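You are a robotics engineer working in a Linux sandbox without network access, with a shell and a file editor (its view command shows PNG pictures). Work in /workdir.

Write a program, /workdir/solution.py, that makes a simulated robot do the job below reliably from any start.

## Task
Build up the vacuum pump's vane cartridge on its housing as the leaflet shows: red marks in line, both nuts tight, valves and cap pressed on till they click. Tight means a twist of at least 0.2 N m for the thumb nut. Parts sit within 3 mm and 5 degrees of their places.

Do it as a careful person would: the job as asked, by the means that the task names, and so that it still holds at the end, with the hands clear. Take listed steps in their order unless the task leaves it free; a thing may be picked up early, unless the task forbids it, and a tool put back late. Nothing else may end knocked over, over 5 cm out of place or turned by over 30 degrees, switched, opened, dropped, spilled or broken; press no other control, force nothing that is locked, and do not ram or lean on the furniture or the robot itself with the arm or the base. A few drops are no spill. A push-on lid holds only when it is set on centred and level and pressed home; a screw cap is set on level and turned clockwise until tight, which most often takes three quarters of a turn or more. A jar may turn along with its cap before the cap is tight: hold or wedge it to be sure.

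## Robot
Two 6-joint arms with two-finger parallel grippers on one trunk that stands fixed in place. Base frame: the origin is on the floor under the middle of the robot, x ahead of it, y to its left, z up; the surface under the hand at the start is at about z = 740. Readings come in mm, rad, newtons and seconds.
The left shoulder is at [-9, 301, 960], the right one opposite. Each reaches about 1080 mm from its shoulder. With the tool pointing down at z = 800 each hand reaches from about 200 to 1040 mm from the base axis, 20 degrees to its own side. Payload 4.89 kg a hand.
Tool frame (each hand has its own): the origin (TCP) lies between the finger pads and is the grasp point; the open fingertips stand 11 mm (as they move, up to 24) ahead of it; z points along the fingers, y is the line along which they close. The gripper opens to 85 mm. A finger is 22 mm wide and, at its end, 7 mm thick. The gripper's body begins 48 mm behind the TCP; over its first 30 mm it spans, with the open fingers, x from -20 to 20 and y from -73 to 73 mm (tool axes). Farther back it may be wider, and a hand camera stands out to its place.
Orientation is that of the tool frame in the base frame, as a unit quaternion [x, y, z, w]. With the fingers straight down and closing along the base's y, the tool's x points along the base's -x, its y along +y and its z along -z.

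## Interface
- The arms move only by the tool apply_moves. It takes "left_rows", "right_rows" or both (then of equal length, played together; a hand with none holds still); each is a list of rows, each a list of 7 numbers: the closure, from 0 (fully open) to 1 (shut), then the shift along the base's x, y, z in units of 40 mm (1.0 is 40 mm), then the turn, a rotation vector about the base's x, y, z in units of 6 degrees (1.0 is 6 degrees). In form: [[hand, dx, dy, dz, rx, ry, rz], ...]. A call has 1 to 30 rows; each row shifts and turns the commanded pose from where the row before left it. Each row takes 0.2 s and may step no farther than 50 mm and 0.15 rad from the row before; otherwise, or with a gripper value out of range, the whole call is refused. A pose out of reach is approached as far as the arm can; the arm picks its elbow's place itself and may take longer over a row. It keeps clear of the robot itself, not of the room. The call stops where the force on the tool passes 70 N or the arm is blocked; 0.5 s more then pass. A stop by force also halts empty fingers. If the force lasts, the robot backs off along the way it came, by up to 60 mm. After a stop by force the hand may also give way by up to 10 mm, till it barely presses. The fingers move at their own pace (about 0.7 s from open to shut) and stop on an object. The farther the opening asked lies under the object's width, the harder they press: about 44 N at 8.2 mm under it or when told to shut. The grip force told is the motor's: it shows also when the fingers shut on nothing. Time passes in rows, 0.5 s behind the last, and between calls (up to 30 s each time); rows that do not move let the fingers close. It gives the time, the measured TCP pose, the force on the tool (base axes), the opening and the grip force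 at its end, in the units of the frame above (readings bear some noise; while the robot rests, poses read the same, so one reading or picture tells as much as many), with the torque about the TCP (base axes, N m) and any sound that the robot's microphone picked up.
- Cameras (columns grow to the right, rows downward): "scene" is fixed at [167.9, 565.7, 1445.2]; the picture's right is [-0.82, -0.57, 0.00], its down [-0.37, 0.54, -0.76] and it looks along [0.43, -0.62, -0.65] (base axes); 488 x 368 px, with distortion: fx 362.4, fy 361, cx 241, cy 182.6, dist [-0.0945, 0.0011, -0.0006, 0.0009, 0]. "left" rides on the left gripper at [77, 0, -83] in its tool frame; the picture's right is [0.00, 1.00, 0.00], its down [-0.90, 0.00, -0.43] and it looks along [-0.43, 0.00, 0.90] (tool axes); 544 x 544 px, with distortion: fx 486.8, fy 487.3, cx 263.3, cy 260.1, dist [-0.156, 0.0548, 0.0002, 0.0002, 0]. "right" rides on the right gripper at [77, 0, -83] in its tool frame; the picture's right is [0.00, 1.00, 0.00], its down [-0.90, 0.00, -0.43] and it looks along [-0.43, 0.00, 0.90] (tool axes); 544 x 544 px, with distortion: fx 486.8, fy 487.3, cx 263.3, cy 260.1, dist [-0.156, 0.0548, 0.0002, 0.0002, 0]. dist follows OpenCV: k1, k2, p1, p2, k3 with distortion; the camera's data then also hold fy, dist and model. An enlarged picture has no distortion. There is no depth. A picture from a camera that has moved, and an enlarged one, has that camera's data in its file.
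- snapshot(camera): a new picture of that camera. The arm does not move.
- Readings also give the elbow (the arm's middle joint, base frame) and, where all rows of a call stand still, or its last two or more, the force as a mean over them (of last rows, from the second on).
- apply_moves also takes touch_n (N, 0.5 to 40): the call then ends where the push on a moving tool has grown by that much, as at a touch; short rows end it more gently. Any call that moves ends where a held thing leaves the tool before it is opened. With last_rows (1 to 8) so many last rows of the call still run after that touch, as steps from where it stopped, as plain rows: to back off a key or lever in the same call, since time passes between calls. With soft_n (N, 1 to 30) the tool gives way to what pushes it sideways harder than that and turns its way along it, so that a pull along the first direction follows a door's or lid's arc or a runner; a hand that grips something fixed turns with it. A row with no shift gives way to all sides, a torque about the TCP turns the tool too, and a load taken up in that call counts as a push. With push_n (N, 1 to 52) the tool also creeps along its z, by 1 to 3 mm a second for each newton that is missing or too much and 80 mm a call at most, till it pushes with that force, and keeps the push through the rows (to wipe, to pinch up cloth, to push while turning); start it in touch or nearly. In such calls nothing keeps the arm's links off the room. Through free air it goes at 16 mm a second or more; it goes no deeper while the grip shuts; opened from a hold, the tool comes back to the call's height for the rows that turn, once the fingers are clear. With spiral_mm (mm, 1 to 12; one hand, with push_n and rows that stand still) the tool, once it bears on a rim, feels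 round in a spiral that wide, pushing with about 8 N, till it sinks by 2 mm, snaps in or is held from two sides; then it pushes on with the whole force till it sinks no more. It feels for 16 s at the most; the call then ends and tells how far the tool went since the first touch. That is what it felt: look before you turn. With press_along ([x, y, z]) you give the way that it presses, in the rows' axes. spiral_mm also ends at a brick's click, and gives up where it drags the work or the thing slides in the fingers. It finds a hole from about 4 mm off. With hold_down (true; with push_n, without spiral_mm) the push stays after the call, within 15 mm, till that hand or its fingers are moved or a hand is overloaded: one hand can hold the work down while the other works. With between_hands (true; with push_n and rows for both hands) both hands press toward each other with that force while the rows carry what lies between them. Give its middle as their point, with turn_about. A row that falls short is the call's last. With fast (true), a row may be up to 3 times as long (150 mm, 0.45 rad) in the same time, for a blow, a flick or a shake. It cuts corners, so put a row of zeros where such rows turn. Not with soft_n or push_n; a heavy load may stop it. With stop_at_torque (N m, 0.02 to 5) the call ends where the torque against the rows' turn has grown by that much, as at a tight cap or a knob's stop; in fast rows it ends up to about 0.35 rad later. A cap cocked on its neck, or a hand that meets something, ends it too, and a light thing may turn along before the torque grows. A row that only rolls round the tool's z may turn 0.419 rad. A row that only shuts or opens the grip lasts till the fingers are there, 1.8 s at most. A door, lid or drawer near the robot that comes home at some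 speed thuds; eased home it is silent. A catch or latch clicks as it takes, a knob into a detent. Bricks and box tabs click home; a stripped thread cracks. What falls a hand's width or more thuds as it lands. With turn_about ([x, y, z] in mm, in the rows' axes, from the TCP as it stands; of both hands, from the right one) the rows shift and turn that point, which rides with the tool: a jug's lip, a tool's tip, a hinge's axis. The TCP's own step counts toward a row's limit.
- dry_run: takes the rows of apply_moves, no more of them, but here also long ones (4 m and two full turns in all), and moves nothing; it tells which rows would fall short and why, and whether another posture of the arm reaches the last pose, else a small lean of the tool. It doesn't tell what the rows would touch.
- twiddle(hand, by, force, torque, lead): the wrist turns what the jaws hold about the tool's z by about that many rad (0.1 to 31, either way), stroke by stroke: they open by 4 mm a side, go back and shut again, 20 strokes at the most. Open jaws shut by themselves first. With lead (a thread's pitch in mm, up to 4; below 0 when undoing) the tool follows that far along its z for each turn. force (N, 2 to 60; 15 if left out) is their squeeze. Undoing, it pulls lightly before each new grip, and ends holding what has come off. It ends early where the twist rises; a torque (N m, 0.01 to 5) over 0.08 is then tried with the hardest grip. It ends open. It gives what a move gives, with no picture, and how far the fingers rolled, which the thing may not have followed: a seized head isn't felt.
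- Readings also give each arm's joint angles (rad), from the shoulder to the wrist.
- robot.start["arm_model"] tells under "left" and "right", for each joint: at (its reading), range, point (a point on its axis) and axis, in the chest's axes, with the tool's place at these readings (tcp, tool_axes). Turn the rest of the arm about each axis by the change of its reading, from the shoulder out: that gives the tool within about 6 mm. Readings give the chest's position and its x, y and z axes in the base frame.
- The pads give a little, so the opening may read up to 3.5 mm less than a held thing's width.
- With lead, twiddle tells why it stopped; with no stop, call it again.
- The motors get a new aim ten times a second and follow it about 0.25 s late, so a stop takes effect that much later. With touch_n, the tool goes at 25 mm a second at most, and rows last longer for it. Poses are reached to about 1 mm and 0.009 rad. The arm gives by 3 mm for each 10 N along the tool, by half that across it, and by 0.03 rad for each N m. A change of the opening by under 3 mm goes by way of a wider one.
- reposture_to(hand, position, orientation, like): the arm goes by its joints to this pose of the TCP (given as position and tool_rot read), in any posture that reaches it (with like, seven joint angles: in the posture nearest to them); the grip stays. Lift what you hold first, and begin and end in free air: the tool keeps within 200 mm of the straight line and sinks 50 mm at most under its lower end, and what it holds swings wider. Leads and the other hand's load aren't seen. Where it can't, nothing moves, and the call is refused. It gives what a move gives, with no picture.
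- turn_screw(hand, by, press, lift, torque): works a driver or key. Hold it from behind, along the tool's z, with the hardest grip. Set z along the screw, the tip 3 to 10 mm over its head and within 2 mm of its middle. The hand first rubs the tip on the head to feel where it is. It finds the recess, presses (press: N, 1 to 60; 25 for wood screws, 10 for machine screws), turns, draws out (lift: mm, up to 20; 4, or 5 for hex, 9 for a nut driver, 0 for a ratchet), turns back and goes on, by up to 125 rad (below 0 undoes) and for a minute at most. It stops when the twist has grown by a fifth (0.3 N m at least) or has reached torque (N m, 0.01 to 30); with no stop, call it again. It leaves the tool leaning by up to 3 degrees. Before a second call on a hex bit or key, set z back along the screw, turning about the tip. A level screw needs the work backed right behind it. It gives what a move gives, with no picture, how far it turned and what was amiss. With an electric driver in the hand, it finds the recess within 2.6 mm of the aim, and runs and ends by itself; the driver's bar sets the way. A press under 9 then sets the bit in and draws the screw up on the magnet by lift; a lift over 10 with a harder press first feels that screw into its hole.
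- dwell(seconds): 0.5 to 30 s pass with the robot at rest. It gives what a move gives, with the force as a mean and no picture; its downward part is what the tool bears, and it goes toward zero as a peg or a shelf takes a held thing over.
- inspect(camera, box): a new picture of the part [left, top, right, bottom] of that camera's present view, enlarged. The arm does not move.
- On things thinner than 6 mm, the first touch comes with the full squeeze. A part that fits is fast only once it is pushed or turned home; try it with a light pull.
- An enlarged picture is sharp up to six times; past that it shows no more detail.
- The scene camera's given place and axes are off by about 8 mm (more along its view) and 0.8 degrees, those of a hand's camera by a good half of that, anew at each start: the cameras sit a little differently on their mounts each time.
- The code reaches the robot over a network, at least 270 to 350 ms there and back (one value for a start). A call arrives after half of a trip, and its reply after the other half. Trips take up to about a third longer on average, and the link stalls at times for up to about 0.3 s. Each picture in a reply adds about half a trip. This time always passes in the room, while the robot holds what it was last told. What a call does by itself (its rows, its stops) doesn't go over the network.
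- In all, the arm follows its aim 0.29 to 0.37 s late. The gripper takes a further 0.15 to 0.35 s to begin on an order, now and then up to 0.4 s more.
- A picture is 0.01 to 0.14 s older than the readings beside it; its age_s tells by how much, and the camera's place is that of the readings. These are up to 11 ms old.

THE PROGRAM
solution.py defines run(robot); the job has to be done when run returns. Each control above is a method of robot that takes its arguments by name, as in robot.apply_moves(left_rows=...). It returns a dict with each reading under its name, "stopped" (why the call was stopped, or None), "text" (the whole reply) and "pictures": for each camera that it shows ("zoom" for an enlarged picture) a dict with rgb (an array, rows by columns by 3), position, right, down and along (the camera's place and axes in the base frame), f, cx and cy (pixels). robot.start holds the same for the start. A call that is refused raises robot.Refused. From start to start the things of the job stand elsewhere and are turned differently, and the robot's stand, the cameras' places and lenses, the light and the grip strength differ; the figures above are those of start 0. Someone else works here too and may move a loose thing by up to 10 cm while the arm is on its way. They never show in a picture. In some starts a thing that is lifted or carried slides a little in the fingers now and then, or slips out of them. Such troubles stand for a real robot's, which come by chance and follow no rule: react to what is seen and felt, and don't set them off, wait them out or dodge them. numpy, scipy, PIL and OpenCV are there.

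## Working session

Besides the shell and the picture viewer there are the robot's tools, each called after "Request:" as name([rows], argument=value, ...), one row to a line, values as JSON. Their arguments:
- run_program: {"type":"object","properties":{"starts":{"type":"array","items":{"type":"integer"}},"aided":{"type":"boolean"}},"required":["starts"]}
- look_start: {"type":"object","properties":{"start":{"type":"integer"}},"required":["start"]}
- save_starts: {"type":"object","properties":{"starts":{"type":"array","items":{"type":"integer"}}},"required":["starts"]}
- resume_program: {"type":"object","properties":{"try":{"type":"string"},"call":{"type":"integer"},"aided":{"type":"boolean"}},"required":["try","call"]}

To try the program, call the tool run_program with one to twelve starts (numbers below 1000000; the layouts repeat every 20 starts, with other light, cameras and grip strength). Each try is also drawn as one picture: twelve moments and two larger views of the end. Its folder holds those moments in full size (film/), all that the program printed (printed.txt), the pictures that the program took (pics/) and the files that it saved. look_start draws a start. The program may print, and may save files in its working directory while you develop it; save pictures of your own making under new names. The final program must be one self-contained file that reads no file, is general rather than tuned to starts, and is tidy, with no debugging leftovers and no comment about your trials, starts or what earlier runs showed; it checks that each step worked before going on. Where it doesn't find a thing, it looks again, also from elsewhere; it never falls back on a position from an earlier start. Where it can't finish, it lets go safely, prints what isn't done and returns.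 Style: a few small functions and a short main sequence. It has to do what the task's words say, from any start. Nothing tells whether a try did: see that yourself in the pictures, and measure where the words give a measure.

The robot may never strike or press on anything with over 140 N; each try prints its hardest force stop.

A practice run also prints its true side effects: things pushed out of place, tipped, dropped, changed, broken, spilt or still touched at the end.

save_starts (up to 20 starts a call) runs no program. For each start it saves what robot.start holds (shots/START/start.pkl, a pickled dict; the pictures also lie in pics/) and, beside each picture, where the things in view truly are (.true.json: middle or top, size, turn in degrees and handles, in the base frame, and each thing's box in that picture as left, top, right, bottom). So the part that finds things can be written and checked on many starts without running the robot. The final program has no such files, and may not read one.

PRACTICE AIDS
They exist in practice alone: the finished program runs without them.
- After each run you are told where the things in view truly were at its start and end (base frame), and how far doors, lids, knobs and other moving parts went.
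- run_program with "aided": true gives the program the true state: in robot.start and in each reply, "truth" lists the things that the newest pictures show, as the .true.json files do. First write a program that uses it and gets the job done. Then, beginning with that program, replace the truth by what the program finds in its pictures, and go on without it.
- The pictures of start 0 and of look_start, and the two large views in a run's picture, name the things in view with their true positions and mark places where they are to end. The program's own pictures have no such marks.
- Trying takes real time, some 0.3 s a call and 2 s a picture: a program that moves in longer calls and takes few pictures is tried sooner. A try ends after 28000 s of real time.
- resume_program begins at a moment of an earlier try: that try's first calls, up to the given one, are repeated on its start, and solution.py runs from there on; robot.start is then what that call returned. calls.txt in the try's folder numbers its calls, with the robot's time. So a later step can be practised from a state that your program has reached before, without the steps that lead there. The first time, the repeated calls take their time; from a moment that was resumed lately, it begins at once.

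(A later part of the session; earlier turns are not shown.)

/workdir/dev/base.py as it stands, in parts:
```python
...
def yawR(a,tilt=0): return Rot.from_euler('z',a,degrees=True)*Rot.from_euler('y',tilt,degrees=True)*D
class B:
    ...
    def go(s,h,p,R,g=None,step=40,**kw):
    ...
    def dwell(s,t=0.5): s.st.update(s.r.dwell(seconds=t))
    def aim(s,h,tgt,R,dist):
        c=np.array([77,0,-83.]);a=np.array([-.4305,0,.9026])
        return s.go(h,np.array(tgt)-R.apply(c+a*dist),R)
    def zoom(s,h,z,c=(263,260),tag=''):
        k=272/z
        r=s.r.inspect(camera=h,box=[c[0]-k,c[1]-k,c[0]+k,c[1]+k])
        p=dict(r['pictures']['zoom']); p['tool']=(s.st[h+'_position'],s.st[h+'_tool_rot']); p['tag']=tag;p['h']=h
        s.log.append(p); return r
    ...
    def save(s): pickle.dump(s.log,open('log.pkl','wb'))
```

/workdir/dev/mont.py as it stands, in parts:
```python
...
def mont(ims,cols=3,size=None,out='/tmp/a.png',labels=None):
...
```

```bash
cd /workdir; head -32 runs/005_start0/printed.txt | cut -c1-170
```

```text
[0 0 0] [0 0 0] cmd [715. -58. 950.] [ 0.5 -0.3 -0.6] [-0.   -0.16 -0.16] [0.325, 0.654, 0.0, 1.192, 1.85, 1.573, -1.243] 8.4
[0.3 0.  0. ] [0 0 0] cmd [715.3 -58.  950. ] [ 0.2 -0.3 -0.6] [-0.   -0.16 -0.16] [0.325, 0.654, 0.0, 1.192, 1.85, 1.573, -1.243] 9.6
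[0.3 0.  0. ] [0 0 0] cmd [715.6 -58.  950. ] [-0.1 -0.3 -0.6] [-0.   -0.16 -0.16] [0.325, 0.654, 0.0, 1.192, 1.85, 1.573, -1.243] 10.7
[0.3 0.  0. ] [0 0 0] cmd [715.9 -58.  950. ] [-0.2 -0.2  0.4] [-0.   -0.16 -0.16] [0.325, 0.653, 0.0, 1.19, 1.847, 1.573, -1.243] 11.9
[0.3 0.  0. ] [0 0 0] cmd [716.2 -58.  950. ] [0.3 0.5 0.2] [-0.   -0.16 -0.16] [0.326, 0.656, 0.0, 1.185, 1.845, 1.573, -1.241] 13.0
[0.3 0.  0. ] [0 0 0] cmd [716.5 -58.  950. ] [0.  0.5 0.4] [-0.   -0.16 -0.16] [0.325, 0.656, 0.0, 1.185, 1.845, 1.573, -1.241] 14.2
[0.3 0.  0. ] [0 0 0] cmd [716.8 -58.  950. ] [-0.3  0.5  0.3] [-0.   -0.16 -0.16] [0.325, 0.656, 0.0, 1.185, 1.845, 1.573, -1.241] 15.3
[0.3 0.  0. ] [0 0 0] cmd [717.1 -58.  950. ] [-0.8  0.6 -0.8] [-0.   -0.16 -0.16] [0.325, 0.656, 0.0, 1.187, 1.848, 1.573, -1.241] 16.4
[0.3 0.  0. ] [0 0 0] cmd [717.4 -58.  950. ] [-0.5 -0.5  0.3] [-0.   -0.16 -0.16] [0.325, 0.656, 0.0, 1.185, 1.845, 1.573, -1.243] 17.6
[-0.3  0.   0. ] [0 0 0] cmd [717.1 -58.  950. ] [-0.3 -0.3  0. ] [-0.   -0.16 -0.16] [0.325, 0.656, 0.0, 1.185, 1.847, 1.573, -1.243] 18.7
[-0.3  0.   0. ] [0 0 0] cmd [716.8 -58.  950. ] [-0.6  0.7  0. ] [-0.   -0.16 -0.16] [0.326, 0.656, 0.0, 1.187, 1.847, 1.573, -1.241] 19.9
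[-0.3  0.   0. ] [0 0 0] cmd [716.5 -58.  950. ] [-0.3  0.7  0. ] [-0.   -0.16 -0.16] [0.326, 0.656, 0.0, 1.187, 1.847, 1.573, -1.241] 21.0
[-0.3  0.   0. ] [0 0 0] cmd [716.2 -58.  950. ] [-0.7 -0.1  1.3] [-0.   -0.32 -0.16] [0.326, 0.653, 0.0, 1.189, 1.847, 1.573, -1.241] 22.1
[-0.3  0.   0. ] [0 0 0] cmd [715.9 -58.  950. ] [-0.4  0.3 -0.1] [-0.   -0.16 -0.16] [0.326, 0.654, 0.0, 1.19, 1.848, 1.573, -1.241] 23.3
[-0.3  0.   0. ] [0 0 0] cmd [715.6 -58.  950. ] [-0.1  0.2  0. ] [-0.   -0.16 -0.16] [0.326, 0.654, 0.0, 1.19, 1.848, 1.573, -1.241] 24.4
[-0.3  0.   0. ] [0 0 0] cmd [715.3 -58.  950. ] [-1.   0.7  0. ] [-0.   -0.32 -0.16] [0.326, 0.651, 0.0, 1.194, 1.85, 1.573, -1.241] 25.6
[-0.3  0.   0. ] [0 0 0] cmd [715. -58. 950.] [-0.5  0.6 -0.2] [-0.   -0.16 -0.16] [0.326, 0.653, 0.0, 1.194, 1.85, 1.573, -1.241] 26.7
[-0.3  0.   0. ] [0 0 0] cmd [714.7 -58.  950. ] [-0.2  0.6 -0.2] [-0.   -0.16 -0.16] [0.326, 0.653, 0.0, 1.194, 1.85, 1.573, -1.241] 27.9
[-0.3  0.   0. ] [0 0 0] cmd [714.4 -58.  950. ] [ 0.1  0.5 -0.2] [-0.   -0.16 -0.16] [0.326, 0.653, 0.0, 1.194, 1.85, 1.573, -1.241] 29.0
[0.  0.3 0. ] [0 0 0] cmd [714.4 -57.7 950. ] [ 0.1  0.3 -0.2] [-0.   -0.16 -0.16] [0.326, 0.653, 0.0, 1.194, 1.85, 1.573, -1.241] 30.1
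[0.  0.3 0. ] [0 0 0] cmd [714.4 -57.4 950. ] [ 0.1 -0.1 -0.2] [-0.   -0.16 -0.16] [0.326, 0.653, 0.0, 1.194, 1.85, 1.573, -1.241] 31.3
[0.  0.3 0. ] [0 0 0] cmd [714.4 -57.1 950. ] [ 0.1 -0.3 -0.2] [-0.   -0.16 -0.16] [0.326, 0.653, 0.0, 1.194, 1.85, 1.573, -1.241] 32.4
[0.  0.3 0. ] [0 0 0] cmd [714.4 -56.8 950. ] [-0.4 -0.2  0.7] [-0.   -0.32 -0.16] [0.328, 0.651, 0.0, 1.192, 1.848, 1.573, -1.239] 33.6
[0.  0.3 0. ] [0 0 0] cmd [714.4 -56.5 950. ] [ 0.5  0.1 -0.5] [-0.   -0.16 -0.16] [0.328, 0.654, 0.0, 1.19, 1.848, 1.573, -1.239] 34.7
[0.  0.3 0. ] [0 0 0] cmd [714.4 -56.2 950. ] [-0.3  0.5 -0.1] [-0.   -0.16 -0.16] [0.328, 0.654, 0.0, 1.19, 1.848, 1.573, -1.237] 35.8
[ 0  0 -1] [0 0 0] cmd [714.4 -56.2 949. ] [ 0.1  0.7 -0.3] [-0.   -0.16 -0.16] [0.328, 0.654, 0.0, 1.192, 1.85, 1.573, -1.237] 37.0
[ 0  0 -1] [0 0 0] cmd [714.4 -56.2 948. ] [-0.1  0.7 -0.4] [-0.   -0.16 -0.16] [0.328, 0.656, 0.0, 1.194, 1.852, 1.573, -1.237] 38.1
[ 0  0 -1] [0 0 0] cmd [714.4 -56.2 947. ] [-0.1  0.6  0.1] [-0.   -0.16 -0.16] [0.328, 0.656, 0.0, 1.194, 1.854, 1.573, -1.239] 39.3
[ 0  0 -1] [0 0 0] cmd [714.4 -56.2 946. ] [ 0.5 -0.2  0. ] [-0.   -0.16 -0.16] [0.328, 0.656, 0.0, 1.196, 1.857, 1.573, -1.239] 40.4
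[ 0  0 -1] [0 0 0] cmd [714.4 -56.2 945. ] [-0.1  0.7  0. ] [-0.   -0.16 -0.16] [0.328, 0.658, 0.0, 1.197, 1.859, 1.573, -1.239] 41.5
[ 0  0 -1] [0 0 0] cmd [714.4 -56.2 944. ] [-0.1  0.6  0. ] [-0.   -0.16 -0.16] [0.328, 0.658, 0.0, 1.199, 1.861, 1.573, -1.239] 42.7
[  0   0 -10] [0 0 0] cmd [714.4 -56.2 934. ] [ 0.1 -0.5  0.2] [-0.   -0.16 -0.16] [0.328, 0.665, 0.0, 1.213, 1.881, 1.573, -1.239] 44.4
```

```bash
cd /workdir; cat > dev/geo.py <<'EOF'
import numpy as np, cv2, pickle
from scipy.spatial.transform import Rotation as Rot
from scipy.optimize import least_squares
np.set_printoptions(precision=2,suppress=True,linewidth=200)
def cam(p,c=np.zeros(7)):
    R=np.array([p['right'],p['down'],p['along']]).T
    u,_,v=np.linalg.svd(R);R=u@v
    return np.array(p['position'])+R@c[:3], R@Rot.from_rotvec(np.radians(c[3:6])).as_matrix()
def proj(p,P,c=np.zeros(7)):
    o,R=cam(p,c); q=(P-o)@R; xy=q[:,:2]/q[:,2:]
    if 'dist' in p:
        r2=(xy**2).sum(1,keepdims=True); xy=xy*(1+p['dist'][0]*r2+p['dist'][1]*r2**2)
    return xy*np.array([p['f'],p.get('fy',p['f'])])*(1+c[6]/100)+[p['cx'],p['cy']]
def ray(p,uv,c=np.zeros(7)):
    o,R=cam(p,c); xy=(np.array(uv,float)-[p['cx'],p['cy']])/p['f']/(1+c[6]/100)
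    d=R@np.r_[xy,1]; return o,d/np.linalg.norm(d)
def circle(x,y,z,r,n=32):
    a=np.arange(n)*2*np.pi/n
    return np.c_[x+r*np.cos(a),y+r*np.sin(a),np.full(n,z),-np.sin(a),np.cos(a),0*a]
def seg(a,b,n=10,m=.05):
    a,b=np.array(a,float),np.array(b,float);t=np.linspace(m,1-m,n)[:,None]
    return np.c_[a+(b-a)*t,np.tile((b-a)/np.linalg.norm(b-a),(n,1))]
def rrect(a,b,r,z,n=20):
    o=[seg([-a+r,s*b,z],[a-r,s*b,z],n) for s in(1,-1)]+[seg([s*a,-b+r,z],[s*a,b-r,z],n//2) for s in (1,-1)]
    if r>0:
      for k,(sx,sy) in enumerate(((1,1),(-1,1),(-1,-1),(1,-1))): o.append(circle(sx*(a-r),sy*(b-r),z,r,24)[k*6:k*6+6])
    return np.vstack(o)
def place(M,x):
    R=Rot.from_euler('z',x[3],degrees=True).as_matrix()
    return np.c_[M[:,:3]@R.T+x[:3],M[:,3:]@R.T]
def search(p,W,c,rng):
    uv=proj(p,W[:,:3],c); t=proj(p,W[:,:3]+W[:,3:]*.1,c)-uv; t/=np.linalg.norm(t,axis=1)[:,None]; n=np.c_[-t[:,1],t[:,0]]
    if 'g' not in p: p['g']=cv2.GaussianBlur(np.sqrt(p['rgb'].astype(np.float32)),(0,0),.8)
    s=np.arange(-rng-1,rng+1.01,.5)
    pr=0
    for k in (-1.5,0,1.5):
        q=(uv[:,None]+n[:,None]*s[None,:,None]+t[:,None]*k).astype(np.float32)
        pr=pr+cv2.remap(p['g'],q[...,0],q[...,1],cv2.INTER_LINEAR,borderMode=cv2.BORDER_REPLICATE)/3
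    g=np.linalg.norm(pr[:,2:]-pr[:,:-2],axis=2); s=s[1:-1]
    i=np.clip((g*np.exp(-(s/rng)**2/2)).argmax(1),1,len(s)-2); k=np.arange(len(i))
    a,b,d=g[k,i-1],g[k,i],g[k,i+1]
    off=s[i]+.25*np.clip((a-d)/np.minimum(a-2*b+d,-1e-6),-2,2)
    ok=(b>.15)&(uv>3).all(1)&(uv<540).all(1)
    return uv+n*off[:,None],n,ok*np.minimum(1,b/.6)
def fit(pics,model,x0,rngs=(20,14,8,5,3,3),prior=None,fs=1):
    """model(x,p)->(W,c)"""
    x=np.array(x0,float)
    for rng in rngs:
        obs=[search(p,*model(x,p),rng) for p in pics]
        def res(y):
            o=[]
            for p,(q,n,w) in zip(pics,obs):
                W,c=model(y,p); o.append(((proj(p,W[:,:3],c)-q)*n).sum(1)*w)
            if prior is not None: o.append(prior(y))
            return np.concatenate(o)
        r=least_squares(res,x,loss='cauchy',f_scale=max(.6,rng/6)*fs,x_scale='jac',max_nfev=15); x=r.x
    print('med res',np.median(abs(r.fun)))
    return x
def draw(p,W,c,k=1):
    im=cv2.resize(p['rgb'][...,::-1],None,fx=k,fy=k).copy()
    for u in (proj(p,W[:,:3],c)+.5)*k-.5: cv2.circle(im,(int(u[0]*8),int(u[1]*8)),6,(0,255,0),-1,cv2.LINE_AA,3)
    return im
EOF
cat > /tmp/t.py <<'EOF'
import sys; sys.path.insert(0,'/workdir/dev')
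from geo import *; from mont import mont
L=pickle.load(open('/workdir/runs/004_start0/log.pkl','rb'))
for p in L[:3]:
    o,R=cam(p); T=Rot.from_quat(p['tool'][1]); print(T.inv().apply(o-p['tool'][0]),(T.inv()*Rot.from_matrix(R)).as_matrix().round(4).ravel()*100)
def M(g): return np.vstack([rrect(g[0],g[1],g[2],0),circle(0,0,0,g[3]),circle(g[4],g[5],0,g[6],16),circle(-g[4],g[5],0,g[6],16)])
g0=[48,29,12,11.5,26,-20,3.2]
x=fit(L,lambda x,p:(place(M(g0),x[:4]),np.r_[x[4:10],0]),[715,-58,772,-90,0,0,0,0,0,0],rngs=(30,30,20,14,8,5,3),prior=lambda y:y[4:10]/[4,4,4,.5,.5,.5])
print(x)
x=fit(L,lambda x,p:(place(M(x[11:]),x[:4]),np.r_[x[4:10],0]),np.r_[x,0,g0],rngs=(5,3,3))
print(x)
x=fit(L,lambda x,p:(place(M(x[11:]),x[:4]),x[4:11]),x,rngs=(5,3,3))
print(x)
for p in L: print(fit([p],lambda y,p:(place(M(x[11:]),y),x[4:11]),x[:4],rngs=(5,3)))
mont([draw(p,place(M(x[11:]),x[:4]),x[4:11]) for p in L[:6]],3,500)
EOF
time python3 /tmp/t.py
```

```text
[ 75.72  -0.18 -82.69] [  0.04 -90.33 -42.9  100.     0.09  -0.09   0.12 -42.9   90.33]
[ 75.94   0.72 -82.96] [ -0.08 -90.26 -43.04 100.    -0.01  -0.16   0.14 -43.04  90.26]
[ 76.77   0.93 -82.73] [ -0.04 -90.29 -42.98 100.    -0.03  -0.02   0.01 -42.98  90.29]
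med res 0.5693338337843965
[716.08 -59.02 779.17 -90.05  -4.13  -3.85  -2.6    0.01  -0.16   0.  ]
med res 0.33139212698134546
[     716.1       -58.95      779.22      -89.9        -4.32       -3.65       -1.09        0.05       -0.11       -0.16 -2672190.33       47.6        28.71       10.95       11.55       25.82
      -20.32        3.06]
med res 0.0
[     716.1       -58.95      779.22      -89.9        -4.32       -3.65       -1.09        0.05       -0.11       -0.16 -2672190.33       47.6        28.71       10.95       11.55       25.82
      -20.32        3.06]
med res 0.0
[716.1  -58.95 779.22 -89.9 ]
med res 0.0
[716.1  -58.95 779.22 -89.9 ]
med res 0.0
[716.1  -58.95 779.22 -89.9 ]
med res 0.0
[716.1  -58.95 779.22 -89.9 ]
med res 0.0
[716.1  -58.95 779.22 -89.9 ]
med res 0.0
[716.1  -58.95 779.22 -89.9 ]
med res 0.0
[716.1  -58.95 779.22 -89.9 ]
med res 0.0
[716.1  -58.95 779.22 -89.9 ]
med res 0.0
[716.1  -58.95 779.22 -89.9 ]
real	0m21.367s
user	0m22.534s
sys	0m0.559s
```

View /tmp/a.png

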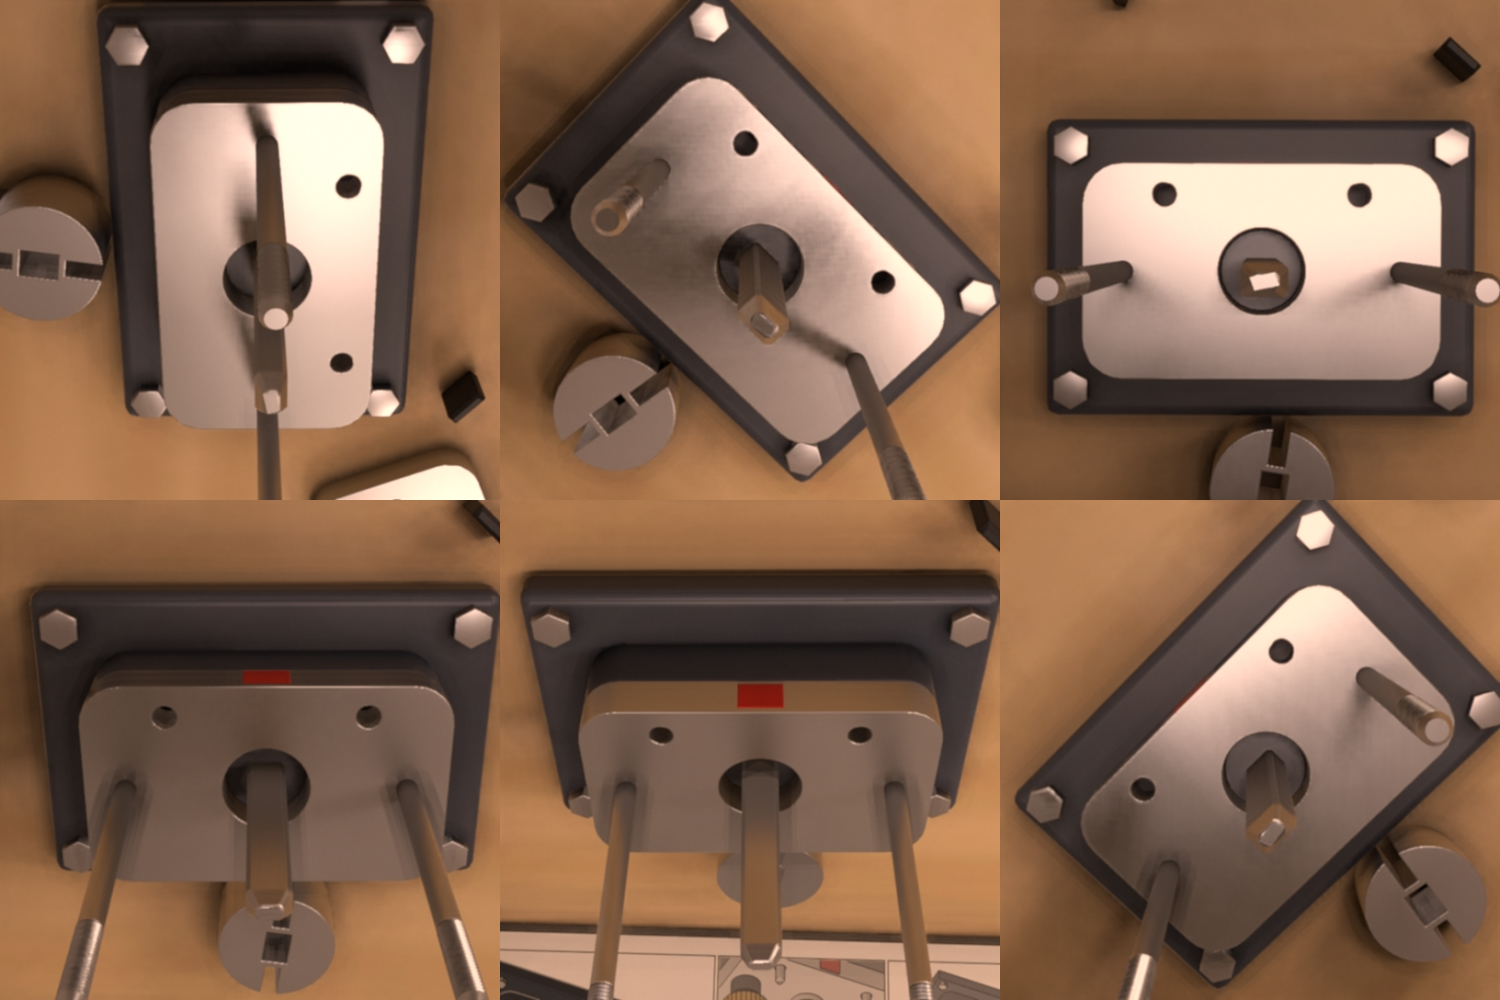

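```bash
cd /workdir; cat > /tmp/t.py <<'EOF'
import sys; sys.path.insert(0,'/workdir/dev')
from geo import *; from mont import mont
L=pickle.load(open('/workdir/runs/004_start0/log.pkl','rb'))
a=np.radians(25.5); RM=np.array([[0,1,0],[-np.cos(a),0,-np.sin(a)],[-np.sin(a),0,np.cos(a)]]).T
A=[];y=[]
for p in L:
    o,R=cam(p); T=Rot.from_matrix(R@RM.T); print(T.inv().apply(o-p['tool'][0]), o-p['tool'][0]-T.apply([77,0,-83]), np.degrees((T*Rot.from_quat(p['tool'][1]).inv()).as_rotvec()),p['tool'][0])
    A.append(np.c_[T.as_matrix(),np.eye(3)]);y.append(o-p['tool'][0])
A=np.vstack(A);y=np.concatenate(y);s=np.linalg.lstsq(A,y)[0];print(s,(A@s-y))
for i in range(8):
    d=pickle.load(open(f'/workdir/shots/{i}/start.pkl','rb'))
    for h in('left','right'):
        o,R=cam(d['pictures'][h]);T=Rot.from_matrix(R@RM.T)
        m=d['arm_model'][h]
        print(i,h,o-d[h+'_position']-T.apply([77,0,-83]),np.array(m['tcp'])+d['chest position']-d[h+'_position'],end='   ')
    print()
def M(g): return np.vstack([rrect(g[0],g[1],g[2],0),circle(0,0,0,g[3]),circle(g[4],g[5],0,g[6],16),circle(-g[4],g[5],0,g[6],16)])
g0=[48,29,12,11.5,26,-20,3.2]
x=np.r_[716.1,-58.95,779.22,-89.9,-4.32,-3.65,-1.09,0.05,-0.11,-0.16,0,g0]
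x=fit(L,lambda x,p:(place(M(x[11:]),x[:4]),x[4:11]),x,rngs=(5,3,3),prior=lambda y:y[10:11]*100)
print(x)
x=fit(L,lambda x,p:(place(M(x[11:]),x[:4]),x[4:11]),x,rngs=(3,3))
print(x)
for p in L: print(fit([p],lambda y,p:(place(M(x[11:]),y),x[4:11]),x[:4],rngs=(3,)))
mont([draw(p,place(M(x[11:]),x[:4]),x[4:11]) for p in L[2:5]],3,500)
EOF
time python3 /tmp/t.py
```

```text
[ 75.86  -0.25 -82.57] [ 0.26  1.14 -0.44] [-0.1  -0.07  0.02] [715.5, -93.9, 921.8]
[ 75.94   0.54 -82.95] [ 0.33  1.09 -0.32] [-0.07 -0.06 -0.03] [721.7, -51.6, 905.5]
[ 76.84   0.9  -82.67] [ 0.    0.9  -0.37] [-0.01  0.05 -0.02] [747.0, -57.7, 902.2]
[ 76.96   0.91 -82.68] [ 0.04  0.91 -0.32] [-0.02 -0.03  0.01] [680.0, -58.7, 921.3]
[ 76.9    1.23 -82.4 ] [ 0.31  1.23 -0.53] [-0.05 -0.02  0.04] [623.1, -57.3, 908.5]
[ 77.79   0.89 -82.59] [ 0.01  1.25 -0.19] [-0.04  0.08 -0.  ] [722.3, -66.0, 905.5]
[ 77.81   0.27 -82.28] [ 0.26  0.81 -0.72] [-0.05 -0.    0.07] [714.5, -21.8, 922.0]
[ 77.75   0.09 -82.24] [ 0.09  1.   -0.37] [-0.06 -0.01  0.03] [715.6, -92.1, 903.0]
[ 77.58  -0.64 -82.6 ] [-0.08  0.9  -0.29] [-0.07  0.03  0.05] [720.6, -49.8, 925.2]
[ 76.92  -0.02 -82.74   0.12   1.03  -0.13] [-0.12 -0.03  0.04 -0.19 -0.07 -0.09  0.08  0.12 -0.03  0.15  0.1  -0.07 -0.03 -0.22  0.18  0.1  -0.23 -0.22 -0.16  0.15  0.33  0.01  0.07 -0.03  0.16  0.12 -0.11]
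0 left [ 1.2  -0.21  0.3 ] [ 0.   0.1 -0.1]   0 right [ 0.39  1.28 -0.31] [0.1 0.3 0.1]   
1 left [0.87 0.86 0.27] [ 0.1  0.1 -0.1]   1 right [-0.69  0.92 -0.49] [-0.1  0.   0.1]   
2 left [ 0.77 -0.56  0.19] [ 0.4 -0.3  0. ]   2 right [ 0.19  0.89 -0.39] [ 0.  -0.1  0.1]   
3 left [0.09 0.9  0.49] [-0.2 -0.1 -0.2]   3 right [-0.91 -0.28 -0.21] [-0.5 -0.3 -0.2]   
4 left [ 0.74 -0.9   0.25] [0.1 0.1 0. ]   4 right [ 1.04  0.64 -0.65] [-0.1 -0.1  0.1]   
5 left [ 1.1  -0.29  0.5 ] [ 0.1 -0.5  0.2]   5 right [ 0.34  1.12 -0.06] [-0.3 -0.1  0.3]   
6 left [-0.71 -0.27  0.58] [ 0.  -0.3  0.1]   6 right [ 0.48 -1.   -0.33] [ 0.1 -0.2  0. ]   
7 left [-0.6   0.77  0.41] [-0.1 -0.2  0.1]   7 right [-0.83 -0.77 -0.43] [-0.6 -0.3  0.1]   
med res 0.33346725904873575
[716.1  -58.95 779.22 -89.9   -4.3   -3.64  -1.13   0.05  -0.11  -0.16   0.    47.61  28.71  10.95  11.55  25.82 -20.32   3.06]
med res 0.32790660168863583
[716.08 -58.93 779.13 -89.9   -4.43  -4.16  -3.47  -0.09  -0.07  -0.16   2.37  47.    28.33  10.81  11.39  25.49 -20.05   3.02]
med res 0.21677459511869712
[716.11 -58.8  778.88 -89.88]
med res 0.3108247317218441
[716.18 -58.94 779.44 -89.85]
med res 0.16918430576676405
[715.98 -58.97 778.9  -89.85]
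med res 0.22124339554346106
[715.83 -58.99 779.54 -89.83]
med res 0.28632057873927114
[715.93 -58.82 779.1  -89.73]
med res 0.2220620508069972
[716.18 -58.84 779.46 -89.86]
med res 0.32450942285111506
[716.25 -58.78 779.59 -89.92]
med res 0.14462946504303145
[716.07 -58.92 778.98 -89.89]
med res 0.1899325559903951
[715.97 -59.01 779.01 -89.95]
real	0m11.592s
user	0m13.917s
sys	0m0.313s
```

View /tmp/a.png

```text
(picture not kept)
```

```bash
cd /workdir; cat dev/base.py > solution.py; cat >> solution.py <<'EOF'
def run(robot):
    b=B(robot)
    b.go('left',[400,520,1150],D)
    h='right'
    T=dict(cover=(544,-347,750,2),collar=(575,-249,745,6),cap=(626,-208,746,6),svane=(629,-102,748,6),valve=(512,-146,746,6),nut=(501,-75,747,6),tstator=(534,112,752,2),plate=(658,76,745,2),srotor=(660,209,748,5),sstator=(565,302,748,2))
    for n,(x,y,z,k) in T.items():
        for yaw,tilt in ((0,25),(0,-15),(60,0)):
            r=b.aim(h,[x,y,z],yawR(yaw,tilt),250 if y<0 else 270); b.dwell(.5)
            b.zoom(h,k,c=(271,267),tag=n)
    for n,(x,y,z,k) in dict(shaft=(716,-60,845,6),trotor=(780,-56,760,5),seal=(790,-172,745,6),tvane=(728,-206,765,6),dowel=(764,-224,800,2.4),rack=(745,-260,760,1.2)).items():
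        for yaw,tilt in ((0,20),(0,-15),(-60,0)):
            r=b.aim(h,[x,y,z],yawR(yaw,tilt),260); b.dwell(.5)
            b.zoom(h,k,c=(271,267),tag=n)
    for yaw,tilt in ((0,-35),(40,-25),(-40,-25)):
        r=b.aim(h,[716,-60,815],yawR(yaw,tilt),300); b.dwell(.5)
        b.zoom(h,2.2,c=(271,267),tag='studs')
    b.save()
EOF
```

```text
(no output)
```

Request:
run_program(starts=[0], aided=true)

```text
start 0: the program ran to its end; ended at 217 s after 154 calls; force stops 0; side effects: none; picture: runs/006_start0/film.png
truly, at the start (base frame, mm): shaft seal middle [790.0, -172.0, 744.0], turned 15.0 degrees; tall rotor middle [780.0, -56.0, 752.0], turned -8.0 degrees; tall stator middle [534.0, 112.0, 752.0], turned -99.0 degrees; tall vane middle [728.0, -206.0, 764.0], turned -90.0 degrees; tall vane middle [728.0, -242.0, 764.0], turned -90.0 degrees; short rotor middle [660.0, 209.0, 748.0], turned -47.0 degrees; short stator middle [565.0, 302.0, 748.0], turned -32.0 degrees; short vane middle [629.0, -102.0, 748.0], turned -17.0 degrees; short vane middle [653.0, -1.0, 748.0], turned 47.0 degrees; middle plate middle [658.0, 76.0, 745.0], turned 112.0 degrees; end cover middle [544.0, -347.0, 749.0], turned 80.0 degrees; dowel pin middle [764.0, -224.0, 794.0], turned -90.0 degrees; spacer collar middle [575.0, -249.0, 745.0], turned -172.0 degrees; dowel pin middle [764.0, -296.0, 794.0], turned -90.0 degrees; spacer collar middle [508.0, -438.0, 745.0], turned 32.0 degrees; thumb nut middle [501.0, -75.0, 747.0], turned -77.0 degrees
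truly, at the end (base frame, mm): shaft seal middle [790.0, -172.0, 744.0], turned 15.0 degrees; tall rotor middle [780.0, -56.0, 752.0], turned -8.0 degrees; tall stator middle [534.0, 112.0, 752.0], turned -99.0 degrees; tall vane middle [728.0, -206.0, 764.0], turned -90.0 degrees; tall vane middle [728.0, -242.0, 764.0], turned -90.0 degrees; short rotor middle [660.0, 209.0, 748.0], turned -47.0 degrees; short stator middle [565.0, 302.0, 748.0], turned -32.0 degrees; short vane middle [629.0, -102.0, 748.0], turned -17.0 degrees; short vane middle [653.0, -1.0, 748.0], turned 47.0 degrees; middle plate middle [658.0, 76.0, 745.0], turned 112.0 degrees; dowel pin middle [764.0, -224.0, 794.0], turned -90.0 degrees; spacer collar middle [575.0, -249.0, 745.0], turned -172.0 degrees; dowel pin middle [764.0, -296.0, 794.0], turned -90.0 degrees; thumb nut middle [501.0, -75.0, 747.0], turned -77.0 degrees; thumb nut middle [770.0, -392.0, 747.0], turned 99.0 degrees; exhaust valve middle [512.0, -146.0, 746.0], turned 54.0 degrees
```

```bash
cd /workdir; d=$(ls -d runs/* | tail -1); cat > /tmp/t.py <<EOF
import sys; sys.path.insert(0,'/workdir/dev')
from geo import *; from mont import mont
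L=pickle.load(open('/workdir/$d/log.pkl','rb'))
S=[(i,p) for i,p in enumerate(L) if i%3<2 and p['tag'] in 'cover collar cap svane valve nut srotor plate'.split()]
mont([p['rgb'][...,::-1] for i,p in S],4,380,labels=[f"{i} {p['tag']}" for i,p in S])
S=[(i,p) for i,p in enumerate(L) if i%3<2 and p['tag'] in 'tstator sstator shaft tvane dowel seal'.split()]
mont([p['rgb'][...,::-1] for i,p in S],4,380,labels=[f"{i} {p['tag']}" for i,p in S],out='/tmp/b.png')
EOF
python3 /tmp/t.py
```

```text
(no output)
```

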